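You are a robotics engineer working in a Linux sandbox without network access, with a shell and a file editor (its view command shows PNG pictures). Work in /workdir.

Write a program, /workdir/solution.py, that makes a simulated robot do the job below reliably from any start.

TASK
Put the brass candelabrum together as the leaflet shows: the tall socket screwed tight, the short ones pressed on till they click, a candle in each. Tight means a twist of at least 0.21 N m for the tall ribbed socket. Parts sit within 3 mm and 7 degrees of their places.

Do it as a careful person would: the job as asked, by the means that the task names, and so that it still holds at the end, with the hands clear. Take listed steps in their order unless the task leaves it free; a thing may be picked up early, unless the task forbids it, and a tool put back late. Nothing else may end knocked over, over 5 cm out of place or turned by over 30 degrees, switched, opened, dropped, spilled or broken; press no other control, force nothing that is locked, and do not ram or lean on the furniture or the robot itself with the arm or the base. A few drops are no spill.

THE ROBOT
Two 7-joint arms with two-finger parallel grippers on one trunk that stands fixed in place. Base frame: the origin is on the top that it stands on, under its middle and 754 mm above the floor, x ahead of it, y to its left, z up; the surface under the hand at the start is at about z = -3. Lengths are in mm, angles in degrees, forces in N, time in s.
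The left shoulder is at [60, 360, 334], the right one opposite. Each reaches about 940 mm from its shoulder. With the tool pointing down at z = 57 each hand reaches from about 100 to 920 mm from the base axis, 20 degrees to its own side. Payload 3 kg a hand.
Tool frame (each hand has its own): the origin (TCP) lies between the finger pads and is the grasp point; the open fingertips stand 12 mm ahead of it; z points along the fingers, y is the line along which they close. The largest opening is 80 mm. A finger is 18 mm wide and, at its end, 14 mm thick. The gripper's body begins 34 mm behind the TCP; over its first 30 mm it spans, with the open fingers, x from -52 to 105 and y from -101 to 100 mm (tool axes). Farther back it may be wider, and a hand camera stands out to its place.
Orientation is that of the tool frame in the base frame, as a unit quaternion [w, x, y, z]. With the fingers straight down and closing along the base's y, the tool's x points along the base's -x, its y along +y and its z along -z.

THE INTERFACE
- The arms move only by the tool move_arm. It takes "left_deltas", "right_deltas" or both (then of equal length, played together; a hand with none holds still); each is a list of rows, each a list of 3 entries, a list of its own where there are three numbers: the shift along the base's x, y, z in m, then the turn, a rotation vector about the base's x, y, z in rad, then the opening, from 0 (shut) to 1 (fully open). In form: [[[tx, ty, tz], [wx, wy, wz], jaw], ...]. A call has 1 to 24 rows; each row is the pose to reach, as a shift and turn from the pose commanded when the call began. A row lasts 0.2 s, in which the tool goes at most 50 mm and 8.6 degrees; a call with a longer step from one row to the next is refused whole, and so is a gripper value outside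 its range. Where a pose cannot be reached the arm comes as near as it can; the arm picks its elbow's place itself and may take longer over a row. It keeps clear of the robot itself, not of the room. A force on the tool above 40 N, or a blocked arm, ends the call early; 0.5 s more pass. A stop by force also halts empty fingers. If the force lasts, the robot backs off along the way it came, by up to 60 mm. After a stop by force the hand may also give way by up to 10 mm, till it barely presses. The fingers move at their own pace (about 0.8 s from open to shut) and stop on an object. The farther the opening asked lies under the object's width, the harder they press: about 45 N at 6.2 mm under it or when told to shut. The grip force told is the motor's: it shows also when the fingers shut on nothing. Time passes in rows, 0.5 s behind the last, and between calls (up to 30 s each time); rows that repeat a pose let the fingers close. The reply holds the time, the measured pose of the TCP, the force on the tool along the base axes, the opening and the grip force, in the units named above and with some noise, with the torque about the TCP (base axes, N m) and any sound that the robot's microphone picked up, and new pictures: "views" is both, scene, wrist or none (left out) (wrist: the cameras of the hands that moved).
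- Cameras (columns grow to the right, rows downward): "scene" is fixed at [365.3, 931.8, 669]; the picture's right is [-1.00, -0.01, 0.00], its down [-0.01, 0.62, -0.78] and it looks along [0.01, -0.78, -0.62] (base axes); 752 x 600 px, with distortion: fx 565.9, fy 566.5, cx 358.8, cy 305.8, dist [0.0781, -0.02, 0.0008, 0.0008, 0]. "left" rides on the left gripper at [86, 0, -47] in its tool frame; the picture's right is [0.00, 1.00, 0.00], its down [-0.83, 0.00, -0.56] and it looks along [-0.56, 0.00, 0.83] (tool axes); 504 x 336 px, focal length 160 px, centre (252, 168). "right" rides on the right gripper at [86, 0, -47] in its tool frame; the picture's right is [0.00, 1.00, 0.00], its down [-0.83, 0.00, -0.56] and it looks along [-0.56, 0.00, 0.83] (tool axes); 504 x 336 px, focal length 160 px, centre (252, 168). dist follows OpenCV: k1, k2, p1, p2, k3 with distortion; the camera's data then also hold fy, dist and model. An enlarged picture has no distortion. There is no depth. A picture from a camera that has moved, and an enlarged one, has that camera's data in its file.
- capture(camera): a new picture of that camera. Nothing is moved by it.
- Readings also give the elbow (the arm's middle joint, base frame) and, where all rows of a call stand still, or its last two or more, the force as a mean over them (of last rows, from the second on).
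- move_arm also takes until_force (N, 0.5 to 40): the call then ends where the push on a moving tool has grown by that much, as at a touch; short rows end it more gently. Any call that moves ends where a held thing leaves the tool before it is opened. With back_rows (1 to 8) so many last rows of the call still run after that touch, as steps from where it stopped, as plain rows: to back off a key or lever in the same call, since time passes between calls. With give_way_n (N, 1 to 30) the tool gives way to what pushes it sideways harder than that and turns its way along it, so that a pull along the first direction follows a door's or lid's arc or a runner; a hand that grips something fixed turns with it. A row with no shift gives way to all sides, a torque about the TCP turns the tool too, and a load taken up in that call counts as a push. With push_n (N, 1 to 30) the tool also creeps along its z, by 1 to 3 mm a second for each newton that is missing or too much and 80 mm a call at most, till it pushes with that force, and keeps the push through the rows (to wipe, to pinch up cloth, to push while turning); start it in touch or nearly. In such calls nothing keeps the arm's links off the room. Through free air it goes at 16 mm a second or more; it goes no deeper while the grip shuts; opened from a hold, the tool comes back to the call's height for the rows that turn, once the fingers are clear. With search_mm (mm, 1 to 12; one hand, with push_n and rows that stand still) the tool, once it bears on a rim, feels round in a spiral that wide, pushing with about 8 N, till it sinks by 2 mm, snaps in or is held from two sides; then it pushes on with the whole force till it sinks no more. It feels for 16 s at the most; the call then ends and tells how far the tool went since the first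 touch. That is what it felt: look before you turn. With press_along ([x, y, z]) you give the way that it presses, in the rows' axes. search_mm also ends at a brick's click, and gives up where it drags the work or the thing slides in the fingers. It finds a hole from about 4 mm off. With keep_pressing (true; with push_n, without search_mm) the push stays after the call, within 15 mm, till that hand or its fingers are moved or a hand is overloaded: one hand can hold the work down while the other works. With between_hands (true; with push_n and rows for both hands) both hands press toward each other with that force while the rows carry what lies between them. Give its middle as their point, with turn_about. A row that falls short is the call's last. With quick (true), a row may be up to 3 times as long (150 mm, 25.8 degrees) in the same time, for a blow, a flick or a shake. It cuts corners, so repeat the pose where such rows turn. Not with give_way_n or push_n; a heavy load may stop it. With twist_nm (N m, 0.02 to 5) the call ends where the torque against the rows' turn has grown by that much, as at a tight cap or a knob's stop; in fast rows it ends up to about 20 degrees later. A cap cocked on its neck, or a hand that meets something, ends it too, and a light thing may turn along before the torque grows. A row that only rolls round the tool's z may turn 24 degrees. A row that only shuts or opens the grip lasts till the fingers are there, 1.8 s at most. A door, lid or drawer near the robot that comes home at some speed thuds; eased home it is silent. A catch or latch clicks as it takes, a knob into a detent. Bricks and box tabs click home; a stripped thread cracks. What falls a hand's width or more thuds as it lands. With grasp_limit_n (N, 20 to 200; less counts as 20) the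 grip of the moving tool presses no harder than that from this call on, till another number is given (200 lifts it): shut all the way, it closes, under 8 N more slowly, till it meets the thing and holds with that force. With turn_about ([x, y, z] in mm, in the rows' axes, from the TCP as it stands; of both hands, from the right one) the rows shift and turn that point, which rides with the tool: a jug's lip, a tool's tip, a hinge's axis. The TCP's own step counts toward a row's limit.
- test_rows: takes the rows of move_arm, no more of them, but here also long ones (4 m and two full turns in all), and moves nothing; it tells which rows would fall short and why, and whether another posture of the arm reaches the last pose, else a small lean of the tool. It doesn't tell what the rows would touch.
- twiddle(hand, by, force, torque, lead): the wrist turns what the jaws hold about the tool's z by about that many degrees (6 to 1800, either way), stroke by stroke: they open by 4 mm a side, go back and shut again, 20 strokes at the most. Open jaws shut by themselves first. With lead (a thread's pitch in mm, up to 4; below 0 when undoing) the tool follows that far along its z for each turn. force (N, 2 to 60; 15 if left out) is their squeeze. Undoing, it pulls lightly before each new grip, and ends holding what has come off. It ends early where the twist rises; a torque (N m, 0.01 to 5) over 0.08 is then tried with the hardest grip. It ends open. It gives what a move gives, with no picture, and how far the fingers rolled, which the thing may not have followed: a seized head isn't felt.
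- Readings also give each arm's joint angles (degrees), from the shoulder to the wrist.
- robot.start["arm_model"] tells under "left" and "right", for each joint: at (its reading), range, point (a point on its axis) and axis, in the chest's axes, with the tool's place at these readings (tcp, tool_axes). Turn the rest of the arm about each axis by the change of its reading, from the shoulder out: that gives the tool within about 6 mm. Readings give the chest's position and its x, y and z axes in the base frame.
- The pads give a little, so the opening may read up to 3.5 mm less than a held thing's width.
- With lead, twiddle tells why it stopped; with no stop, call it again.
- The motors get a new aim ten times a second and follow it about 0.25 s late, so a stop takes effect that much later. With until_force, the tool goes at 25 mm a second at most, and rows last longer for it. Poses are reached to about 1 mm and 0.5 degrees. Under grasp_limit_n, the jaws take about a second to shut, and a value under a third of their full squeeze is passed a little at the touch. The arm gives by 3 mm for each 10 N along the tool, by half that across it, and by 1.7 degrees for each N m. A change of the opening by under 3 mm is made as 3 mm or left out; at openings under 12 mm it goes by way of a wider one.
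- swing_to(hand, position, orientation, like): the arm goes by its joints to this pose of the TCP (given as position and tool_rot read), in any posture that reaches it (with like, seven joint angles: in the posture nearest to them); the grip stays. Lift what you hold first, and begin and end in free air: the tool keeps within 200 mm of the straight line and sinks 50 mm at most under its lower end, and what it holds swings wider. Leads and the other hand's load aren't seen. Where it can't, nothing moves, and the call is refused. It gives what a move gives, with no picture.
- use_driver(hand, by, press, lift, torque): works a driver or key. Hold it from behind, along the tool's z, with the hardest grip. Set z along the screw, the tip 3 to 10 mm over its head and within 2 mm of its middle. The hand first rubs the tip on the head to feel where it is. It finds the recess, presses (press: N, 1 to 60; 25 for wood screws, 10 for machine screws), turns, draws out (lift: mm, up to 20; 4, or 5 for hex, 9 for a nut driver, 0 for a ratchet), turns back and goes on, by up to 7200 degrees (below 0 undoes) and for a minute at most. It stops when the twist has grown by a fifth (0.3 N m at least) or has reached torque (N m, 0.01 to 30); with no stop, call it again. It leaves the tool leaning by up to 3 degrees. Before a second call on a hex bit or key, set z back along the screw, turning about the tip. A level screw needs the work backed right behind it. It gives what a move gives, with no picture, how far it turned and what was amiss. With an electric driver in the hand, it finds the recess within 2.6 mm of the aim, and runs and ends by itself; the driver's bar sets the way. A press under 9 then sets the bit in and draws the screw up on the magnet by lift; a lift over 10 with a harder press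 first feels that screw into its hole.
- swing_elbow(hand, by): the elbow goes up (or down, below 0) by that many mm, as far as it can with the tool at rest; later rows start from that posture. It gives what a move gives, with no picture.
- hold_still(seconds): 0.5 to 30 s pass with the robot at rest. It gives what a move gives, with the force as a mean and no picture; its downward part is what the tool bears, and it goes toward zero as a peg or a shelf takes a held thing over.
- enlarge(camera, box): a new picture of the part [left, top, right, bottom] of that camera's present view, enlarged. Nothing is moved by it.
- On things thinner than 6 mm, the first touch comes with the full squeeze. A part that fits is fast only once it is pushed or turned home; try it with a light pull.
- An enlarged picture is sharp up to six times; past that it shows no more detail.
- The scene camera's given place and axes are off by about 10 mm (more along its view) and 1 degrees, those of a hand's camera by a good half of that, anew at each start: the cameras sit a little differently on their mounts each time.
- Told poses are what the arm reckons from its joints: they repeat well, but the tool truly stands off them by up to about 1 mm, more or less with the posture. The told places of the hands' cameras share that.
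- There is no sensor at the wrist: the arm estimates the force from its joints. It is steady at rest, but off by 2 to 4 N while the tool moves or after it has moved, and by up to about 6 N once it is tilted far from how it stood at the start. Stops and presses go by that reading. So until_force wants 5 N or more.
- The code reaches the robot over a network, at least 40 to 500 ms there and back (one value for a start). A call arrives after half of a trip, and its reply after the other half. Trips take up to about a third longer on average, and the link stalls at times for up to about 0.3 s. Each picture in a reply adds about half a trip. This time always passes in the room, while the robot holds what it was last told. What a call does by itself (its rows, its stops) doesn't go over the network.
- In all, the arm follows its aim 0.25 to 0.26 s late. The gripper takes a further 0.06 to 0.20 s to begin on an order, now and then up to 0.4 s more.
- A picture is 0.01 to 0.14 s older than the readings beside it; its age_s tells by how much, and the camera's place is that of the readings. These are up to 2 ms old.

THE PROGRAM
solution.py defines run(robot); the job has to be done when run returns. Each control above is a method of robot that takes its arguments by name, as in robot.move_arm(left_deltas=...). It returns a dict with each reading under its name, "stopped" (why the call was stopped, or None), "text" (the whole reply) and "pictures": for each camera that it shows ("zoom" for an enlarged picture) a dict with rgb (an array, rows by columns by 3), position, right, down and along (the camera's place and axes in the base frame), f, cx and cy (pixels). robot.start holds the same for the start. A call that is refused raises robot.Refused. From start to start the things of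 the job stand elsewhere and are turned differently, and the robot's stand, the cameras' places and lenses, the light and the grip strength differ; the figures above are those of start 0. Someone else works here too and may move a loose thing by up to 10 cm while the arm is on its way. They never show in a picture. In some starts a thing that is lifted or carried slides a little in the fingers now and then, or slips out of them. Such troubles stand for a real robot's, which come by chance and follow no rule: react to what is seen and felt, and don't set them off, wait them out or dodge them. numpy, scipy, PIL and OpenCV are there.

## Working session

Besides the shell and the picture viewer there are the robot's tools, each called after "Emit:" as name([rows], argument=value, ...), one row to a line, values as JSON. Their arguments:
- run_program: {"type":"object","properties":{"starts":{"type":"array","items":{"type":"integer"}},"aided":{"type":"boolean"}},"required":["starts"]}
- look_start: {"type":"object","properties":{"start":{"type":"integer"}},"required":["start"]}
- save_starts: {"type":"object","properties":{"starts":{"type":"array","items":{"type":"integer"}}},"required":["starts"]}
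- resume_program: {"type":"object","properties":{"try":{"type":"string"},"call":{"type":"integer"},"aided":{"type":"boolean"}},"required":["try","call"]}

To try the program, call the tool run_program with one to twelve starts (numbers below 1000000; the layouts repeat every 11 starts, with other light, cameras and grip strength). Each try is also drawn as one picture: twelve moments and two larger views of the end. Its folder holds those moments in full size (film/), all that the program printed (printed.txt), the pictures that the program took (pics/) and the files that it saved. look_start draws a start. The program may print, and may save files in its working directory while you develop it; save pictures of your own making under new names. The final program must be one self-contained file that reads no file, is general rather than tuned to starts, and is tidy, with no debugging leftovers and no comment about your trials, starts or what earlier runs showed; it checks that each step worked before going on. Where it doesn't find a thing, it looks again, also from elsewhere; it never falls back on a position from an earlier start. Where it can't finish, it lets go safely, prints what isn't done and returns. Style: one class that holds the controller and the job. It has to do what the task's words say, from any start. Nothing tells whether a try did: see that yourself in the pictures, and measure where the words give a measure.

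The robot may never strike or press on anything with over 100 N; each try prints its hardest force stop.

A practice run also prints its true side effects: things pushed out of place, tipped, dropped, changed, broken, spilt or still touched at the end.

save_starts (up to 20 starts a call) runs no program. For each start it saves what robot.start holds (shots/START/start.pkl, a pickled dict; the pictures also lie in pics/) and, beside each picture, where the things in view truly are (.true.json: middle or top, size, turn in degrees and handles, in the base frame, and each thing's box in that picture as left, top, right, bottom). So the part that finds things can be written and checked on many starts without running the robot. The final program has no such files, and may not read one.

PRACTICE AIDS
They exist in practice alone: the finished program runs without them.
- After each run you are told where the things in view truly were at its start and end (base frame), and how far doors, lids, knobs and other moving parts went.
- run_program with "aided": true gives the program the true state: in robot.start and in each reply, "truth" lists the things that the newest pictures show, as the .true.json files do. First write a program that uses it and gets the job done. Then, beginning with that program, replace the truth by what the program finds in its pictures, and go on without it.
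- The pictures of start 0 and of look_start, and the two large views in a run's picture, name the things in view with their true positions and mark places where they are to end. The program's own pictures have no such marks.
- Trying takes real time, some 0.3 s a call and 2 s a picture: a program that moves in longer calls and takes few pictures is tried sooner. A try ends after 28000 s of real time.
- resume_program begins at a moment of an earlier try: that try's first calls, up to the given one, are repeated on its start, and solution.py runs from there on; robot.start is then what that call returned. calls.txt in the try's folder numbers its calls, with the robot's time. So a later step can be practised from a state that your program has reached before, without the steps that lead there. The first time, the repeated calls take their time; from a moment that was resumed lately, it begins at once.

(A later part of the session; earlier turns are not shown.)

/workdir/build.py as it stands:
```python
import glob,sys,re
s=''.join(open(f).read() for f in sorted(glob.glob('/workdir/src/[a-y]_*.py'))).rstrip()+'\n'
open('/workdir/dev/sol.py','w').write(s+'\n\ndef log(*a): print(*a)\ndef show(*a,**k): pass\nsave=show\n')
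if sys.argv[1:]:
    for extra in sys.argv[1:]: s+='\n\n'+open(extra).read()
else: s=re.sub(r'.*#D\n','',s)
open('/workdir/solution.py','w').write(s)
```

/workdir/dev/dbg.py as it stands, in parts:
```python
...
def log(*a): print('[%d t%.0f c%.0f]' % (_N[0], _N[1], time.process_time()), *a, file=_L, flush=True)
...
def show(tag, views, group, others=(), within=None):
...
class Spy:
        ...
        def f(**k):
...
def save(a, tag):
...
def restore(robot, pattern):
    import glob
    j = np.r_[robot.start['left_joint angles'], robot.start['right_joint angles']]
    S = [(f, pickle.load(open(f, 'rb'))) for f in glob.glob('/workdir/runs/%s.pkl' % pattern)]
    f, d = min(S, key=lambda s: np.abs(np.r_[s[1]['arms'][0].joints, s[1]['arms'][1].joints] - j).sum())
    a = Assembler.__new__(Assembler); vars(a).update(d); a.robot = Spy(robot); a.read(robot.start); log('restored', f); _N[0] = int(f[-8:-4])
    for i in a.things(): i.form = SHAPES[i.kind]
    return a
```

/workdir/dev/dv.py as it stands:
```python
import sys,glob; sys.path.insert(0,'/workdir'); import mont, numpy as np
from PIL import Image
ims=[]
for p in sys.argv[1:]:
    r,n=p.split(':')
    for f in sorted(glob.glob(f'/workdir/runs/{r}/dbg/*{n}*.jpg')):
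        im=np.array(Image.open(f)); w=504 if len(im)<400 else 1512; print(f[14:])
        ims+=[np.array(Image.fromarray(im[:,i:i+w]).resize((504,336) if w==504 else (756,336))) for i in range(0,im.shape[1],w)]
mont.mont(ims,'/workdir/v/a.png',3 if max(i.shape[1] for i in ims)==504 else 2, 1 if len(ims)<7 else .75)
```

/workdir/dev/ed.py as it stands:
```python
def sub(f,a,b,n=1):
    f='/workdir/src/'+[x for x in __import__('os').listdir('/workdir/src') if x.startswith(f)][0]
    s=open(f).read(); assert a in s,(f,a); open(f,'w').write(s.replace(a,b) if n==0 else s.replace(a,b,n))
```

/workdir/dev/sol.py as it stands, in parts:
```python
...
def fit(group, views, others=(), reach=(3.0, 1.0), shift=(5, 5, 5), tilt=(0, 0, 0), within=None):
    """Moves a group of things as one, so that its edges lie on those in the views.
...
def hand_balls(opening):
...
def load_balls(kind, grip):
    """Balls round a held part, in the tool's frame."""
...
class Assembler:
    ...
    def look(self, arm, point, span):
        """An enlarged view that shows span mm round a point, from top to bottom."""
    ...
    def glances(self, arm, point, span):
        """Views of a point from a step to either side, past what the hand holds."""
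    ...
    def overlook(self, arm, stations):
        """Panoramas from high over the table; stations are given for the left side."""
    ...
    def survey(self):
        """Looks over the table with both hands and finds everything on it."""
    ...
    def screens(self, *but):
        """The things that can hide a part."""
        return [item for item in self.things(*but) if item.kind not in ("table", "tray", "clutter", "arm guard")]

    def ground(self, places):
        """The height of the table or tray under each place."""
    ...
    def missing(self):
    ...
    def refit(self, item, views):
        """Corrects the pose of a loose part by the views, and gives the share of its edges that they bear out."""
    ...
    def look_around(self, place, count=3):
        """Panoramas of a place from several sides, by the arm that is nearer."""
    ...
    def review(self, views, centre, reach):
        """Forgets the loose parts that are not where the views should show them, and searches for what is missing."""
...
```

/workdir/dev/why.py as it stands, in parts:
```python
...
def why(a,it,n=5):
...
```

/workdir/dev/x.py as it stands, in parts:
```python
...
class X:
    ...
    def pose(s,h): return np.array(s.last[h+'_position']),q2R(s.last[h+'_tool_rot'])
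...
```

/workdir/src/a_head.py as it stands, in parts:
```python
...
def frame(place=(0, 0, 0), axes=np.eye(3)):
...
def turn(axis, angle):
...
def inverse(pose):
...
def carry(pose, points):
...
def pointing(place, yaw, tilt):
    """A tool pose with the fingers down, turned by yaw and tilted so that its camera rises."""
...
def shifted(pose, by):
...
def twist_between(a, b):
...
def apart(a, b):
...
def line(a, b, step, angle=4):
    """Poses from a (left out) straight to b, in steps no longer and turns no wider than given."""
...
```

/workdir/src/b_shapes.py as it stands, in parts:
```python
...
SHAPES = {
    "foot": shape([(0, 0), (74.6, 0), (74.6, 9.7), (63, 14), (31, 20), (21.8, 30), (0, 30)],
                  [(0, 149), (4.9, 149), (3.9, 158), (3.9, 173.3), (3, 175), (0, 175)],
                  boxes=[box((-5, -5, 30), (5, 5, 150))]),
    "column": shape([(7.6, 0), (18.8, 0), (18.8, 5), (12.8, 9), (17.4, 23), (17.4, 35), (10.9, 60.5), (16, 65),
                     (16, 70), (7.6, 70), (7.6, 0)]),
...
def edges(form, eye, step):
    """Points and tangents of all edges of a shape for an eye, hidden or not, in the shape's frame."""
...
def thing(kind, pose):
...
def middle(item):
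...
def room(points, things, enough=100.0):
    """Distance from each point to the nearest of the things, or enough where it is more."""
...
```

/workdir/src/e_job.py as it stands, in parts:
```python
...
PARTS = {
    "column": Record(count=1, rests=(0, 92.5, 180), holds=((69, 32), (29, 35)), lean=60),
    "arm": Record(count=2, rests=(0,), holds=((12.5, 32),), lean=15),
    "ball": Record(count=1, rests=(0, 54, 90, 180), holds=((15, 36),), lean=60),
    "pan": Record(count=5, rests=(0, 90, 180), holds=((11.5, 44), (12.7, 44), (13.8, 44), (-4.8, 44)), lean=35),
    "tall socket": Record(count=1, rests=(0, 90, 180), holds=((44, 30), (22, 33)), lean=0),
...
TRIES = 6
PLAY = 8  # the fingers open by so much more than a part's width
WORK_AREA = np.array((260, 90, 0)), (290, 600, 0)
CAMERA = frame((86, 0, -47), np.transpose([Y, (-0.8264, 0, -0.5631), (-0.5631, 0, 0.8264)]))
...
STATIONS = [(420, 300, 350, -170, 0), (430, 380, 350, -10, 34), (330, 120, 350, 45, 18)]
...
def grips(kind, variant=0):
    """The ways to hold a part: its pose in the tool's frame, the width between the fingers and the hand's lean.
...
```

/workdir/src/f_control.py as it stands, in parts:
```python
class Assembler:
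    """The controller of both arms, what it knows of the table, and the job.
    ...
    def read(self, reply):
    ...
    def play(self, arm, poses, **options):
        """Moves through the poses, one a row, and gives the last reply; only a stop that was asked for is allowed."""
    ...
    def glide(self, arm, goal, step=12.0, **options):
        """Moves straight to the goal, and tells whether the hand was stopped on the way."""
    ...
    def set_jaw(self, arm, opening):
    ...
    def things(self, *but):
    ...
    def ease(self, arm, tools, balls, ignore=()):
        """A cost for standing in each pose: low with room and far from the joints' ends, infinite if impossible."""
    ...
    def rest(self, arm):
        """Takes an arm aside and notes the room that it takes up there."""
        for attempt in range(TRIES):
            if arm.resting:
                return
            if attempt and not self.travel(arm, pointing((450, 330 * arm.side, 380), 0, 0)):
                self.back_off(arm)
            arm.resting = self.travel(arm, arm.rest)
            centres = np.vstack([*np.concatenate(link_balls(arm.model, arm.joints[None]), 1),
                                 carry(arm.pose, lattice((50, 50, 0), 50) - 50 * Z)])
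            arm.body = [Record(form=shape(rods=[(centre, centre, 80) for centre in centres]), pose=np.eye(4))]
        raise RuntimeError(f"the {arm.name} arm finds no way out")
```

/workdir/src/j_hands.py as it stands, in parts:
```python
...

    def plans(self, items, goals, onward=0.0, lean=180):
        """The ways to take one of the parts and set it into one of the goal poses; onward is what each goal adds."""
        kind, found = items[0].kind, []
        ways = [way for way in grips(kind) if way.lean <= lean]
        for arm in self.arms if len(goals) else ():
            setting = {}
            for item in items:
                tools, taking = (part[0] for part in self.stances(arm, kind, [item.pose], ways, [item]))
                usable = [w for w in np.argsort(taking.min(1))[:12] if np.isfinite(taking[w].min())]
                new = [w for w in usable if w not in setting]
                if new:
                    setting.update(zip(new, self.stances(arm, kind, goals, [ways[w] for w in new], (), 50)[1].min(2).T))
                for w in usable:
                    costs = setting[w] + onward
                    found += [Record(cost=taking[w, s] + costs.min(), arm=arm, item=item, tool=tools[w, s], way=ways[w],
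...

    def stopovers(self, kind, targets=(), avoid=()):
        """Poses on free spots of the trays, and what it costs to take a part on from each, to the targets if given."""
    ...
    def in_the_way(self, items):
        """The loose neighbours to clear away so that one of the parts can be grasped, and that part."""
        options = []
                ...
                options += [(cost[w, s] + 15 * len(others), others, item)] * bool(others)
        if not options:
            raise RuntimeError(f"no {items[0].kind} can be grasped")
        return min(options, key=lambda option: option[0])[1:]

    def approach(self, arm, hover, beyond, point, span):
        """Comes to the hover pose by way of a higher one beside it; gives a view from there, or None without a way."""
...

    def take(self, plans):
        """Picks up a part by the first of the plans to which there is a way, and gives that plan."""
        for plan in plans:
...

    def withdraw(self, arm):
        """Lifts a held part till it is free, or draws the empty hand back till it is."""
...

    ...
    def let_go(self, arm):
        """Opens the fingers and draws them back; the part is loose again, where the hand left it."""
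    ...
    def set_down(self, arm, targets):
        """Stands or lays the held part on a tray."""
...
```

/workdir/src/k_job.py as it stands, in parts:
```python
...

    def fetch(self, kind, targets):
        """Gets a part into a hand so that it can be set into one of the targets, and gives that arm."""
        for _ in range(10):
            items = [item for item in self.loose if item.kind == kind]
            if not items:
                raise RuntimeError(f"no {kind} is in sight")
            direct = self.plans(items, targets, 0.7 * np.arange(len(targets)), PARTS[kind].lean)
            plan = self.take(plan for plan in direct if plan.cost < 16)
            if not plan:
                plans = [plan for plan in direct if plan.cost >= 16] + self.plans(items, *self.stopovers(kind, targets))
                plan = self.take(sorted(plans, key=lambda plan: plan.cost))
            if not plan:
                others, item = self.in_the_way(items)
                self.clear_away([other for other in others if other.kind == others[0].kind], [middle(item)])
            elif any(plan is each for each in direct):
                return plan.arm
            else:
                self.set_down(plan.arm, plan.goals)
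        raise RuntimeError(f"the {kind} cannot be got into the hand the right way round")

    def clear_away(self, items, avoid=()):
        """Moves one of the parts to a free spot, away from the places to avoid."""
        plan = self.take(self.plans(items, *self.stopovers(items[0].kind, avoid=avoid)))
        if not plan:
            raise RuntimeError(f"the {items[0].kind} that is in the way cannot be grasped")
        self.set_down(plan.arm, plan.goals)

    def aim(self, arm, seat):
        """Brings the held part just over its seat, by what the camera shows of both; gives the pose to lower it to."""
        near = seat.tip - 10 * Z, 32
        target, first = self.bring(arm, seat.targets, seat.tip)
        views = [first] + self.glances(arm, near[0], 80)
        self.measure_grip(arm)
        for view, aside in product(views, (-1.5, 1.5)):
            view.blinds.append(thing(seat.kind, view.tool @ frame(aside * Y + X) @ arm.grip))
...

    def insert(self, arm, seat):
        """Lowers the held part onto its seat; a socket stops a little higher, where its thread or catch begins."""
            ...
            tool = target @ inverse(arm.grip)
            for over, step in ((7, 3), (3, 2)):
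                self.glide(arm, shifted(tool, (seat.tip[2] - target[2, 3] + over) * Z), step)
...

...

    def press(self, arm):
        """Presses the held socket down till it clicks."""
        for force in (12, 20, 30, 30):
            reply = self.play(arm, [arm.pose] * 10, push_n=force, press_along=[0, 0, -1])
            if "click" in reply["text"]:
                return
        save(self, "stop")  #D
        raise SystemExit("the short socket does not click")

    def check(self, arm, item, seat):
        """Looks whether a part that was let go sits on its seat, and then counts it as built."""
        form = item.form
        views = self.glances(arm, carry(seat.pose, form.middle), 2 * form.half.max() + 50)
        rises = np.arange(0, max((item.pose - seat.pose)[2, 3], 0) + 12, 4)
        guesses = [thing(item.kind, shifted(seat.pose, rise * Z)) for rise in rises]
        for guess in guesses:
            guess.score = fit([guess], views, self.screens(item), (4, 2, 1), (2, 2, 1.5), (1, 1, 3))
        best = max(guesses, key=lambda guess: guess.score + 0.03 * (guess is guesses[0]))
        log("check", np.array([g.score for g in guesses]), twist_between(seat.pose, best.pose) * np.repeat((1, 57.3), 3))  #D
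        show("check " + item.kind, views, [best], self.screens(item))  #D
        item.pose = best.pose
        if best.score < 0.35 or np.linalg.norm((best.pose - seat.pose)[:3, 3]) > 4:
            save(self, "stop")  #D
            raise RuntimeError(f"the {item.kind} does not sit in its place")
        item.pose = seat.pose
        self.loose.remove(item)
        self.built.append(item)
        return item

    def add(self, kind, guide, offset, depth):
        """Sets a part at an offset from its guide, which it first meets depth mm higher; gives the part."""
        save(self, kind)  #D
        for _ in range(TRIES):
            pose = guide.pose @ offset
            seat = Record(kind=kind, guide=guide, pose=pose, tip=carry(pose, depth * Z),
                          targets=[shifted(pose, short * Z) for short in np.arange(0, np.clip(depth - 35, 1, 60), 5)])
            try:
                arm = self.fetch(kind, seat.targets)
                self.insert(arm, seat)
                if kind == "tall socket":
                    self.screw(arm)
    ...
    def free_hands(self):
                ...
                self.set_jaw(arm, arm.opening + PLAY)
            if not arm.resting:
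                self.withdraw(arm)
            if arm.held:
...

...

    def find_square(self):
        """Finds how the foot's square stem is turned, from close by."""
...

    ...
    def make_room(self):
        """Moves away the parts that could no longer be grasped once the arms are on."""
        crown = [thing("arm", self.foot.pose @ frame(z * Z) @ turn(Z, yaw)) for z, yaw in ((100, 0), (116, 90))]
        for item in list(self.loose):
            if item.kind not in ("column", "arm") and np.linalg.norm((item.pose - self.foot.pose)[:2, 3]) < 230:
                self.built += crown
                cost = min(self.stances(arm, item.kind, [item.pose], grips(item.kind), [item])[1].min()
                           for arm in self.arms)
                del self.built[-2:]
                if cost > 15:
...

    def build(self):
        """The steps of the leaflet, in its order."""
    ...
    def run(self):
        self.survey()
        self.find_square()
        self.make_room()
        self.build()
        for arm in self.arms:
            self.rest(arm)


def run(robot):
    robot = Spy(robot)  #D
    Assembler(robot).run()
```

```bash
cd /workdir; python3 - <<'E'
import sys,re; sys.path.insert(0,'dev')
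from ed import sub
sub('f_','''        raise RuntimeError(f"the {arm.name} arm finds no way out")''','''        if not arm.resting:
            raise RuntimeError(f"the {arm.name} arm finds no way out")''')
sub('j_','''    def plans(self, items, goals, onward=0.0, lean=180):
        """The ways to take one of the parts and set it into one of the goal poses; onward is what each goal adds."""
        kind, found = items[0].kind, []
        ways = [way for way in grips(kind) if way.lean <= lean]
''','''    def plans(self, items, goals, onward=0.0, lean=180, variants=1):
        """The ways to take one of the parts and set it into one of the goal poses; onward is what each goal adds."""
        kind, found = items[0].kind, []
        ways = [way for variant in range(variants) for way in grips(kind, variant) if way.lean <= lean]
''')
s=open('src/j_hands.py').read()
a=s.index('    def take(self, plans):'); b=s.index('    def withdraw(')
s=s[:a]+'''    def reach(self, plan):
        """Brings the fingers to a part as planned, by a fresh look at it; tells whether there was a way."""
        arm, item = plan.arm, plan.item
        log("plan", item.kind, arm.name, "%.1f" % plan.cost, plan.tool[:3, 3], "z", plan.tool[:3, 2], "x", plan.tool[:3, 0], "lean", plan.way.lean, "to", plan.goals[0][:3, 3], plan.goals[0][:3, 2])  #D
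        item.pose, hold = plan.tool @ plan.way.pose, inverse(plan.way.pose)
        load = load_balls(item.kind, plan.way.pose)
        back = frame(min(np.min(load[:, 2] - load[:, 3]) - 20, -20) * Z)
        arm.jaw = plan.way.width + PLAY
        sight = middle(item), 2 * item.form.half.max() + 40
        first = self.approach(arm, plan.tool @ back, plan.tool, *sight)
        if not first:
            return False
        views = [first, self.look(arm, *sight)]
        score = self.refit(item, views)
        log("refit %.2f" % score, middle(item) - sight[0], item.pose[:3, 2])  #D
        show("take " + item.kind, views, [item], self.screens())  #D
        if score < 0.45:
            self.loose.remove(item)
            raise RuntimeError(f"the {item.kind} is not where it was")
        tool = item.pose @ hold
        self.glide(arm, tool @ back, 5)
        if self.glide(arm, tool, 4, until_force=8):
            if apart(arm.pose, tool) > 3:
                raise RuntimeError(f"the fingers met something on their way to the {item.kind}")
            self.glide(arm, shifted(arm.pose, Z))
        return True

    def take(self, plans):
        """Picks up a part by the first of the plans to which there is a way, and gives that plan."""
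        plan = next(filter(self.reach, plans), None)
        if plan:
            arm, item, way = plan.arm, plan.item, plan.way
            self.set_jaw(arm, 0)
            if not (2 * item.form.radius - 4 if way.skew else way.width) - 4.5 < arm.opening < way.width + 2.5:
                raise RuntimeError(f"the fingers did not close on the {item.kind}")
            self.loose.remove(item)
            arm.held, arm.grip, arm.skew = item, inverse(arm.pose) @ item.pose, way.skew
            self.withdraw(arm)
        return plan

    def drag(self, items):
        """Slides a low part into the open under the shut fingertips; tells whether one of them could be reached."""
        plans, steps = [], np.array([turn(Z, yaw)[:3, 0] for yaw in range(0, 360, 15)])
        for item in (item for item in items if middle(item)[2] < self.ground(middle(item)) + 22):
            fronts = middle(item) + item.form.radius * steps
            free = room(fronts + DRAG * steps + 25 * Z, [each for each in self.things(item) if each.kind not in FLAT])
            free *= self.ground(fronts + DRAG * steps) < self.ground(fronts - 3 * steps) + 2
            free *= np.abs(steps @ np.cross(item.pose[:3, 2], Z)) < 0.3  # it would roll
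            step = steps[np.argmax(free + 0.1 * ndimage.uniform_filter1d(free, 7, mode="wrap"))]
            rims = carry(item.pose, edges(item.form, carry(inverse(item.pose), middle(item) + 300 * Z), 2)[0])
            top = rims[np.argmax(rims @ (Z + 0.3 * step))] - 4 * step
            tools = np.array([pointing(top, yaw, tilt) @ frame((9 * np.sign(tilt), 0, -12))
                              for yaw in range(0, 360, 15) for tilt in range(-30, 55, 6)])
            for arm in self.arms:
                cost = sum(self.ease(arm, moved, hand_balls(0), [item])
                           for moved in (tools, tools @ frame(-25 * Z), frame(DRAG * step - 5 * Z) @ tools))
                plans += [Record(cost=cost[i], arm=arm, item=item, tool=tools[i], step=DRAG * step,
                                 goals=[item.pose],  #D
                                 way=Record(pose=inverse(tools[i]) @ item.pose, width=-PLAY, lean=0))
                          for i in np.argsort(cost)[:6] if np.isfinite(cost[i]) and free.max() > 0]
        plan = next(filter(self.reach, sorted(plans, key=lambda plan: plan.cost)), None)
        if plan:
            arm, item = plan.arm, plan.item
            rows = [arm.pose] * 5 + line(arm.pose, shifted(arm.pose, plan.step), 2)
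            self.play(arm, rows, push_n=8, press_along=[0, 0, -1])
            self.withdraw(arm)
            self.loose.remove(item)
            self.recover()
        return bool(plan)

'''+s[b:]
open('src/j_hands.py','w').write(s)
sub('e_','''WORK_AREA =''','''DRAG = 35  # how far a part is slid out of a corner
FLAT = ("table", "tray")
WORK_AREA =''')
sub('i_','''not in ("table", "tray", "clutter", "arm guard")]''','''not in FLAT + ("clutter", "arm guard")]''')

s=open('src/k_job.py').read()
a=s.index('    def fetch('); b=s.index('    def aim(')
s=s[:a]+'''    def fetch(self, kind, targets):
        """Gets a part into a hand so that it can be set into one of the targets, and gives that arm."""
        for _ in range(10):
            items = [item for item in self.loose if item.kind == kind]
            items = [item for item in items if apart(item.pose, targets[0]) < 45] or items
            if not items:
                raise RuntimeError(f"no {kind} is in sight")
            for variants in (1, 25):
                direct = self.plans(items, targets, 0.7 * np.arange(len(targets)), PARTS[kind].lean, variants)
                plan = self.take(plan for plan in direct if plan.cost < 16)
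                if not plan:
                    plans = self.plans(items, *self.stopovers(kind, targets), variants=variants)
                    plans += [plan for plan in direct if plan.cost >= 16]
                    plan = self.take(sorted(plans, key=lambda plan: plan.cost))
                if any(plan is each for each in direct):
                    return plan.arm
                if plan:
                    self.set_down(plan.arm, plan.goals)
                    break
            else:
                others, item = self.in_the_way(items)
                if not (others and self.clear_away(others, [middle(item)]) or self.drag(items)):
                    raise RuntimeError(f"no {kind} can be grasped")
        raise RuntimeError(f"the {kind} cannot be got into the hand the right way round")

    def clear_away(self, items, avoid=()):
        """Moves one of the parts to a free spot, away from the places to avoid; tells whether it could."""
        items = [item for item in items if item.kind == items[0].kind]
        plan = self.take(self.plans(items, *self.stopovers(items[0].kind, avoid=avoid), variants=5))
        if plan:
            self.set_down(plan.arm, plan.goals)
        return bool(plan)

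'''+s[b:]
a=s.index('    def press('); b=s.index('    def find_square(')
s=s[:a]+'''    def press(self, arm):
        """Presses the held socket down till it clicks."""
        for force in (18, 30, 30):
            if not self.clicked:
                self.play(arm, [arm.pose] * 10, push_n=force, press_along=[0, 0, -1])
        if not self.clicked:
            self.glide(arm, shifted(arm.pose, -4 * Z), 0.3, until_force=6)
        if not self.clicked:
            raise RuntimeError("the short socket does not click")
        self.play(arm, [arm.pose] * 6, push_n=3, press_along=[0, 0, -1])

    def occupant(self, seat, views, highest, *but):
        """The part as the views show it on a seat, or up to highest mm over it, with its score."""
        guesses = [thing(seat.kind, shifted(seat.pose, rise * Z)) for rise in np.arange(0, highest, 4)]
        for guess in guesses:
            guess.score = fit([guess], views, self.screens(*but), (4, 2, 1), (2, 2, 1.5), (1, 1, 3))
        best = max(guesses, key=lambda guess: guess.score + 0.03 * (guess is guesses[0]))
        log("check", np.array([g.score for g in guesses]), twist_between(seat.pose, best.pose) * np.repeat((1, 57.3), 3))  #D
        show("check " + seat.kind, views, [best], self.screens(*but))  #D
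        return best

    def check(self, arm, item, seat):
        """Looks whether a part that was let go sits on its seat."""
        self.loose.remove(item)
        self.built.append(item)
        views = self.glances(arm, carry(seat.pose, item.form.middle), 2 * item.form.half.max() + 50)
        self.built.remove(item)
        seen = self.occupant(seat, views, max((item.pose - seat.pose)[2, 3], 0) + 12)
        if seen.score < 0.45 or apart(seen.pose, seat.pose) > 3.5:
            self.loose.append(seen)
            raise RuntimeError(f"the {item.kind} does not sit in its place")

    def has_landed(self, seat):
        """Looks, after a mishap, whether the part is on its seat all the same; one that stuck counts as loose."""
        views = self.look_around(carry(seat.pose, SHAPES[seat.kind].middle))
        self.loose = [item for item in self.loose if apart(item.pose, seat.pose) > 20]
        seen = self.occupant(seat, views, 24)
        if seen.score < 0.52:
            return False
        if apart(seen.pose, seat.pose) < 3.5 and ("socket" not in seat.kind or seat.fast):
            return True
        self.loose.append(seen)
        return False

    def add(self, kind, guide, offset, depth):
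        """Sets a part at an offset from its guide, which it first meets depth mm higher; gives the part."""
        save(self, kind)  #D
        seat = Record(kind=kind, guide=guide, fast=False)
        for attempt in range(TRIES):
            seat.pose, seat.near = guide.pose @ offset, False
            seat.tip = carry(seat.pose, depth * Z)
            seat.targets = [shifted(seat.pose, short * Z) for short in np.arange(0, np.clip(depth - 35, 1, 60), 5)]
            try:
                arm = self.fetch(kind, seat.targets)
                self.clicked = False
                self.insert(arm, seat)
                if "socket" in kind:
                    (self.screw if kind == "tall socket" else self.press)(arm)
                    seat.fast = True
                self.check(arm, self.let_go(arm), seat)
                break
            except (RuntimeError, self.robot.Refused) as trouble:
                log("TROUBLE", trouble)  #D
                save(self, "trouble")  #D
                if attempt == TRIES - 1:
                    raise
                self.recover()
                if seat.near and self.has_landed(seat):
                    break
        self.built.append(thing(kind, seat.pose))
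        return self.built[-1]

    def free_hands(self):
        """Takes both hands off the work, and sets down what they hold."""
        for arm in self.arms:
            if not arm.held and arm.jaw < arm.opening - 3:
                self.set_jaw(arm, arm.opening + PLAY)
            if not arm.resting:
                with suppress(RuntimeError):
                    self.withdraw(arm)
            for _ in range(3):
                if arm.held:
                    with suppress(RuntimeError):
                        poses, onward = self.stopovers(arm.held.kind)
                        self.set_down(arm, [poses[i] for i in np.argsort(onward)])

    def recover(self):
        """Looks anew where the hand last worked, and all over the table if a part is still missing."""
        places = [arm.pose[:3, 3] for arm in self.arms if not arm.resting]
        self.free_hands()
        for place in places:
            place = np.r_[place[:2], self.ground(place)]
            self.review(self.look_around(place), place, (170, 170, 0))
        if self.missing():
            self.review([view for arm in self.arms for view in self.overlook(arm, STATIONS)], *WORK_AREA)

'''+s[b:]
open('src/k_job.py','w').write(s)
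sub('k_','''        views = [first] + self.glances(arm, near[0], 80)
''','''        seat.near = True
        views = [first] + self.glances(arm, near[0], 80)
''')
sub('k_','((7, 3), (3, 2))','((7, 3), (3, 1))')
sub('j_','''        if not options:
            raise RuntimeError(f"no {items[0].kind} can be grasped")
        return min(options, key=lambda option: option[0])[1:]''','''        return min(options, key=lambda option: option[0], default=(0, [], None))[1:]''')
sub('k_','''        crown = [thing("arm", self.foot.pose @ frame(z * Z) @ turn(Z, yaw)) for z, yaw in ((100, 0), (116, 90))]
''','''        crown = [thing("arm", self.foot.pose @ frame(z * Z) @ turn(Z, yaw)) for z, yaw in ((100, 0), (116, 90))]
        crown += [thing(kind, branch.pose @ frame((x, 0, 18))) for branch in crown for x in (-100, 100)
                  for kind in ("pan", "short socket")]
''')
sub('k_','del self.built[-2:]','del self.built[-len(crown):]')
sub('k_','''        self.survey()
        self.find_square()
        self.make_room()
        self.build()
        for arm in self.arms:
            self.rest(arm)
''','''        try:
            self.survey()
            self.find_square()
            self.make_room()
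            self.build()
        except (RuntimeError, self.robot.Refused) as trouble:
            log(traceback.format_exc())  #D
            done = [item.kind for item in self.built]
            left = [f"{part.count - done.count(kind)} x {kind}" for kind, part in PARTS.items()
                    if done.count(kind) < part.count]
            print(f"Not finished: {trouble}. Not in place: {', '.join(left)}.")
        for arm in self.arms:
            with suppress(RuntimeError, self.robot.Refused):
                self.free_hands()
                self.rest(arm)
''')
sub('k_','''    robot = Spy(robot)  #D
    Assembler(robot).run()''','''    return guarded(lambda: Assembler(Spy(robot)).run())  #D
    Assembler(robot).run()''')
open('dev/dbg.py','a').write('''def guarded(f):
    try: f()
    except Exception as e: log(traceback.format_exc()); raise SystemExit(repr(e))
''')
E
cat > dev/t_x.py <<'E'
def run(robot):
    a = restore(robot, '014_start8/state/*'); arm = [x for x in a.arms if x.held][0]
    for x in a.arms: x.barred = None
    a.fixtures += [thing('arm guard', f.pose) for f in a.fixtures if f.kind == 'arm base']
    def go():
        a.clicked = True; a.press(arm); B = a.built[2:4]; pegs = list(product(B, (-100, 100)))
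        seat = Record(kind='short socket', pose=B[0].pose @ frame((-100, 0, 19)))
        a.check(arm, a.let_go(arm), seat); a.built.append(thing(seat.kind, seat.pose)); S = a.built[-1:]
        a.add('candle', S[0], frame(18 * Z), 22)
        a.add('candle', a.built[6], frame(34 * Z), 22)
    guarded(go)
E
sed -i 's/a = Assembler.__new__(Assembler); vars/a = Assembler.__new__(Assembler); a.clicked = False; vars/' dev/dbg.py; python3 build.py dev/dbg.py dev/t_x.py
```

```text
(no output)
```

Emit:
resume_program(try="014_start8", call=693)

```text
start 8: the program ran to its end; ended at 1190 s after 80 calls; force stops 0; side effects: none; picture: runs/016_start8/film.png
truly, at the start (base frame, mm): candelabrum foot middle [263.0, 109.0, 86.0], turned -109.0 degrees; tall column middle [262.0, 530.0, 44.0], turned 55.0 degrees; brass ball middle [202.0, 529.0, 24.0], turned -2.0 degrees; curved arm middle [422.0, 411.0, 24.0], turned -96.0 degrees; curved arm middle [360.0, 417.0, 24.0], turned -96.0 degrees; drip pan middle [295.0, 449.0, 13.0], turned -96.0 degrees; short candle middle [371.0, -52.0, 59.0], turned -96.0 degrees; drip pan middle [288.0, 374.0, 13.0], turned -96.0 degrees; short candle middle [366.0, -104.0, 59.0], turned -96.0 degrees; drip pan middle [189.0, 433.0, 13.0], turned -10.0 degrees; short candle middle [360.0, -156.0, 59.0], turned -96.0 degrees; drip pan middle [226.0, 291.0, 12.0], turned -50.0 degrees; short candle middle [355.0, -207.0, 59.0], turned -96.0 degrees; short candle middle [350.0, -259.0, 59.0], turned -96.0 degrees; tall ribbed socket middle [253.0, -68.0, 25.0], turned 89.0 degrees; short socket middle [310.0, -72.0, 24.0], turned -148.0 degrees
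truly, at the end (base frame, mm): candelabrum foot middle [263.0, 109.0, 86.0], turned -109.0 degrees; tall column middle [263.0, 109.0, 64.0], turned 2.0 degrees; brass ball middle [263.0, 109.0, 146.0], turned -135.0 degrees; curved arm middle [263.0, 109.0, 130.0], turned 70.0 degrees; curved arm middle [263.0, 109.0, 114.0], turned -18.0 degrees; drip pan middle [358.0, 79.0, 119.0], turned -159.0 degrees; short candle middle [167.0, 139.0, 184.0], turned -108.0 degrees; drip pan middle [263.0, 110.0, 165.0], turned -25.0 degrees; short candle middle [263.0, 109.0, 246.0], turned -95.0 degrees; drip pan middle [297.0, 204.0, 135.0], turned 15.0 degrees; short candle middle [360.0, -156.0, 59.0], turned -96.0 degrees; drip pan middle [229.0, 15.0, 135.0], turned -4.0 degrees; short candle middle [355.0, -207.0, 59.0], turned -96.0 degrees; drip pan middle [167.0, 140.0, 119.0], turned -17.0 degrees; short candle middle [350.0, -259.0, 59.0], turned -96.0 degrees; tall ribbed socket middle [263.0, 109.0, 192.0], turned 75.0 degrees
```

```bash
cd /workdir; grep -v "  \. " runs/016_start8/log.txt | cut -c1-200;  head -8 runs/016_start8/log.txt | cut -c1-250; grep -B2 -A2 "\] end" runs/016_start8/log.txt | cut -c1-250; python3 dev/dv.py 016_start8:candle
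```

```text
[0 t0 c0] {'OPENBLAS_NUM_THREADS': '1', 'OMP_NUM_THREADS': '1'}
[0 t0 c1] restored /workdir/runs/014_start8/state/0693.pkl
[703 t1092 c1] check [0.91 0.91 0.52 0.47] [ 0.37 -0.15  0.49 -0.14  0.01  0.  ]
[703 t1092 c1] ===== candle
[703 t1092 c4] plan candle right 2.3 [370.28 -51.91  91.18] z [ 0. -0. -1.] x [-0.59 -0.81  0.  ] lean 0 to [167.29 139.83 135.55] [-0. -0.  1.]
[712 t1115 c4] refit 0.91 [ 0.31 -0.37 -0.29] [0. 0. 1.]
[716 t1123 c4] bring 0.8 [167.03 139.17 217.21] [ 0. -0. -1.] [-0.74 -0.68 -0.  ]
[728 t1134 c4] grip [0.93 0.89 0.88] [-0.62 -0.11 -0.5  -0.03 -1.38 -0.  ]
[728 t1134 c4] aim 0.78 [ 0.04 -0.41 -0.14]
[728 t1134 c4] aim 0.90 [-0.   -0.61  0.04]
[730 t1137 c4] off [-0.21  0.4  24.65 -0.07 -0.15  0.14]
[731 t1140 c4] end [ 0.29  0.1  -0.95 -0.16  0.06  0.14]
[740 t1149 c4] check [0.93 0.7  0.7 ] [-0.13 -0.95 -1.77 -0.01 -0.01 -0.  ]
[740 t1149 c4] ===== candle
[740 t1149 c7] plan candle right 2.4 [ 364.82 -103.85   91.19] z [ 0. -0. -1.] x [-0.59 -0.81  0.  ] lean 0 to [262.55 109.43 197.55] [0. 0. 1.]
[745 t1157 c7] refit 0.95 [ 0.34 -0.32 -0.09] [0. 0. 1.]
[749 t1164 c7] bring 0.7 [262.06 109.51 279.8 ] [ 0.  0. -1.] [-0.57 -0.82 -0.  ]
[761 t1175 c7] grip [0.93 0.88 0.86] [-0.99  0.1   0.1   0.18 -1.35  0.  ]
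[761 t1175 c7] aim 0.78 [ 0.17 -0.59  0.16]
[761 t1175 c7] aim 0.88 [ 0.18 -0.59  0.14]
[763 t1179 c7] off [ 0.49  0.34 24.46  0.17 -0.04  0.1 ]
[764 t1182 c7] end [-0.21  0.24 -1.04 -0.04 -0.15 -0.35]
[773 t1190 c7] check [0.95 0.71 0.75] [-0.53 -1.54 -1.48 -0.05  0.09 -0.  ]
[0 t0 c0] {'OPENBLAS_NUM_THREADS': '1', 'OMP_NUM_THREADS': '1'}
[0 t0 c1] restored /workdir/runs/014_start8/state/0693.pkl
[694 t1083 c1]   . move_ar l 6 {'push_n': 3, 'press_along': [0, 0, -1]} [166.9, 137.6, 149.6] F [1.2, -0.6, 4.9] T [-0.31, 0.0, 0.35] o 29.4 32.0 [ -12   53   88  149  -52  107 -160] 
[695 t1085 c1]   . move_ar l 3  [166.9, 137.6, 149.6] F [1.3, -0.4, 5.0] T [-0.29, 0.06, 0.33] o 38.4 0.0 [ -12   53   88  149  -52  107 -160] 
[696 t1086 c1]   . move_ar l 6  [157.6, 108.2, 174.5] F [1.8, 1.1, 3.5] T [-0.39, 0.05, 0.02] o 38.4 0.1 [  -7   53   90  144  -47  109 -160] 
[698 t1088 c1]   . move_ar l 3  [127.5, 117.6, 174.6] F [3.4, -0.8, 3.4] T [-0.03, 0.11, 0.3] o 38.4 0.1 [  -6   53   91  146  -45  108 -156] 
[701 t1090 c1]   . move_ar l 6  [187.8, 98.0, 174.4] F [0.2, -0.1, 4.2] T [-0.48, 0.1, 0.07] o 38.4 0.1 [  -8   52   88  141  -50  111 -164] 
[703 t1092 c1]   . move_ar l 3  [157.6, 108.8, 174.3] F [3.3, -1.2, 4.2] T [-0.26, 0.19, 0.32] o 38.4 0.1 [  -8   52   90  144  -48  109 -160] 
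[730 t1137 c4] off [-0.21  0.4  24.65 -0.07 -0.15  0.14]
[731 t1140 c4]   . move_ar r 13 {'until_force': 7} [167.9, 140.0, 215.8] F [-1.8, 0.6, -0.4] T [-0.05, -0.26, -0.08] o 20.6 32.0 [ 48   4  30 132  -2  45  37] 
[731 t1140 c4] end [ 0.29  0.1  -0.95 -0.16  0.06  0.14]
[732 t1142 c4]   . move_ar r 3  [167.9, 140.0, 215.8] F [-2.4, 0.4, -0.2] T [-0.08, -0.23, -0.08] o 29.6 0.0 [ 48   4  30 132  -2  45  37] 
[733 t1144 c4]   . move_ar r 6  [168.0, 139.9, 255.4] F [-1.5, 0.5, -0.1] T [-0.16, -0.23, -0.2] o 29.6 0.1 [ 47   0  30 130   1  51  35] 
--
[763 t1179 c7] off [ 0.49  0.34 24.46  0.17 -0.04  0.1 ]
[764 t1182 c7]   . move_ar r 13 {'until_force': 7} [263.2, 109.5, 279.0] F [-2.3, -1.9, 1.4] T [0.13, -0.32, 0.03] o 20.2 32.2 [ 43  -2  24 129   1  54  11] 
[764 t1182 c7] end [-0.21  0.24 -1.04 -0.04 -0.15 -0.35]
[765 t1184 c7]   . move_ar r 3  [263.2, 109.5, 279.1] F [-2.4, -2.1, 2.0] T [0.13, -0.3, 0.03] o 29.1 0.1 [ 43  -2  24 129   1  54  11] 
[766 t1185 c7]   . move_ar r 5  [263.5, 110.0, 318.6] F [-1.5, 0.0, 0.2] T [-0.07, -0.17, -0.21] o 29.1 0.0 [ 43  -5  24 126   2  60  10] 
016_start8/dbg/0712_002_take_candle.jpg
016_start8/dbg/0728_003_grip_candle.jpg
016_start8/dbg/0728_004_aim_candle.jpg
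016_start8/dbg/0740_005_check_candle.jpg
016_start8/dbg/0745_006_take_candle.jpg
016_start8/dbg/0761_007_grip_candle.jpg
016_start8/dbg/0761_008_aim_candle.jpg
016_start8/dbg/0773_009_check_candle.jpg
```

View /workdir/v/a.png

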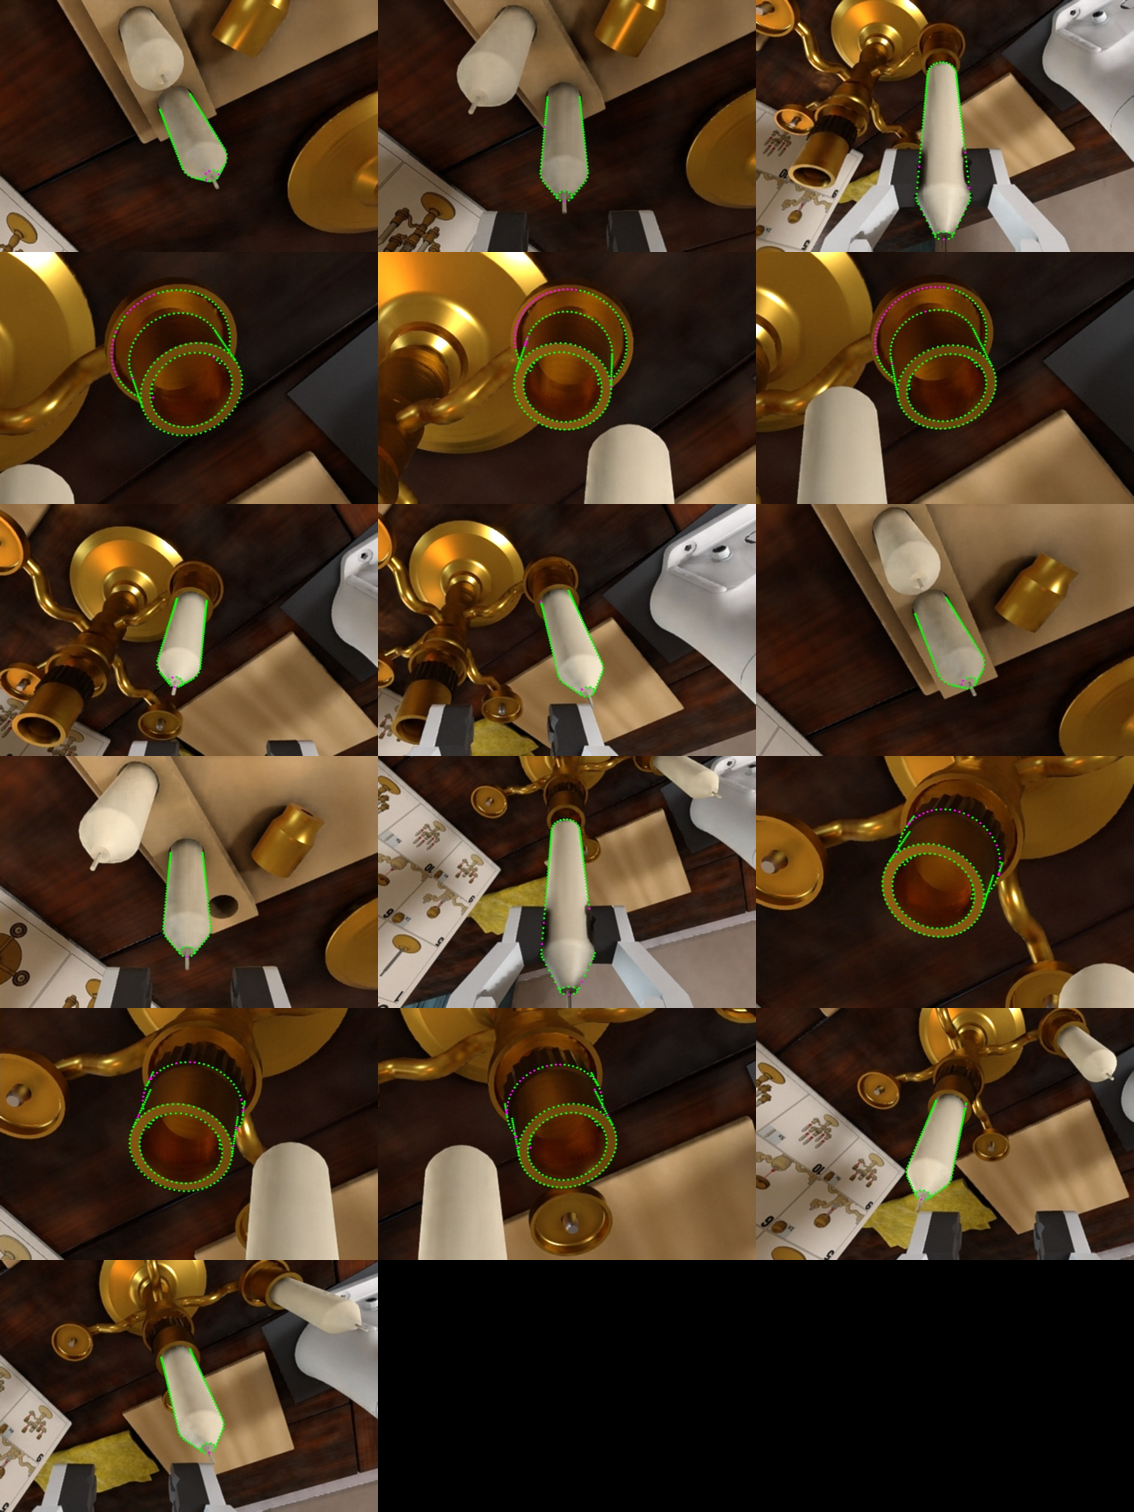

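```bash
cd /workdir; python3 - <<'E'
import sys,re; sys.path.insert(0,'dev')
from ed import sub
sub('b_','(11, 34), (0, 34)','(11, 32), (0, 32)')
sub('b_','(11, 18), (0, 18)','(11, 16), (0, 16)')
sub('k_','frame((socket.form.height - 22) * Z), 22)','frame((socket.form.height - CUP) * Z), CUP)')
sub('e_','''DRAG =''','''CUP = 24  # how deep a candle stands in its socket
DRAG =''')
E
python3 build.py dev/dbg.py
free -m; df -h /workdir | tail -1
```

```text
               total        used        free      shared  buff/cache   available
Mem:            3984         328        3513          13         367        3656
Swap:              0           0           0
/dev/vda        252G  2.9G   79G   4% /
```

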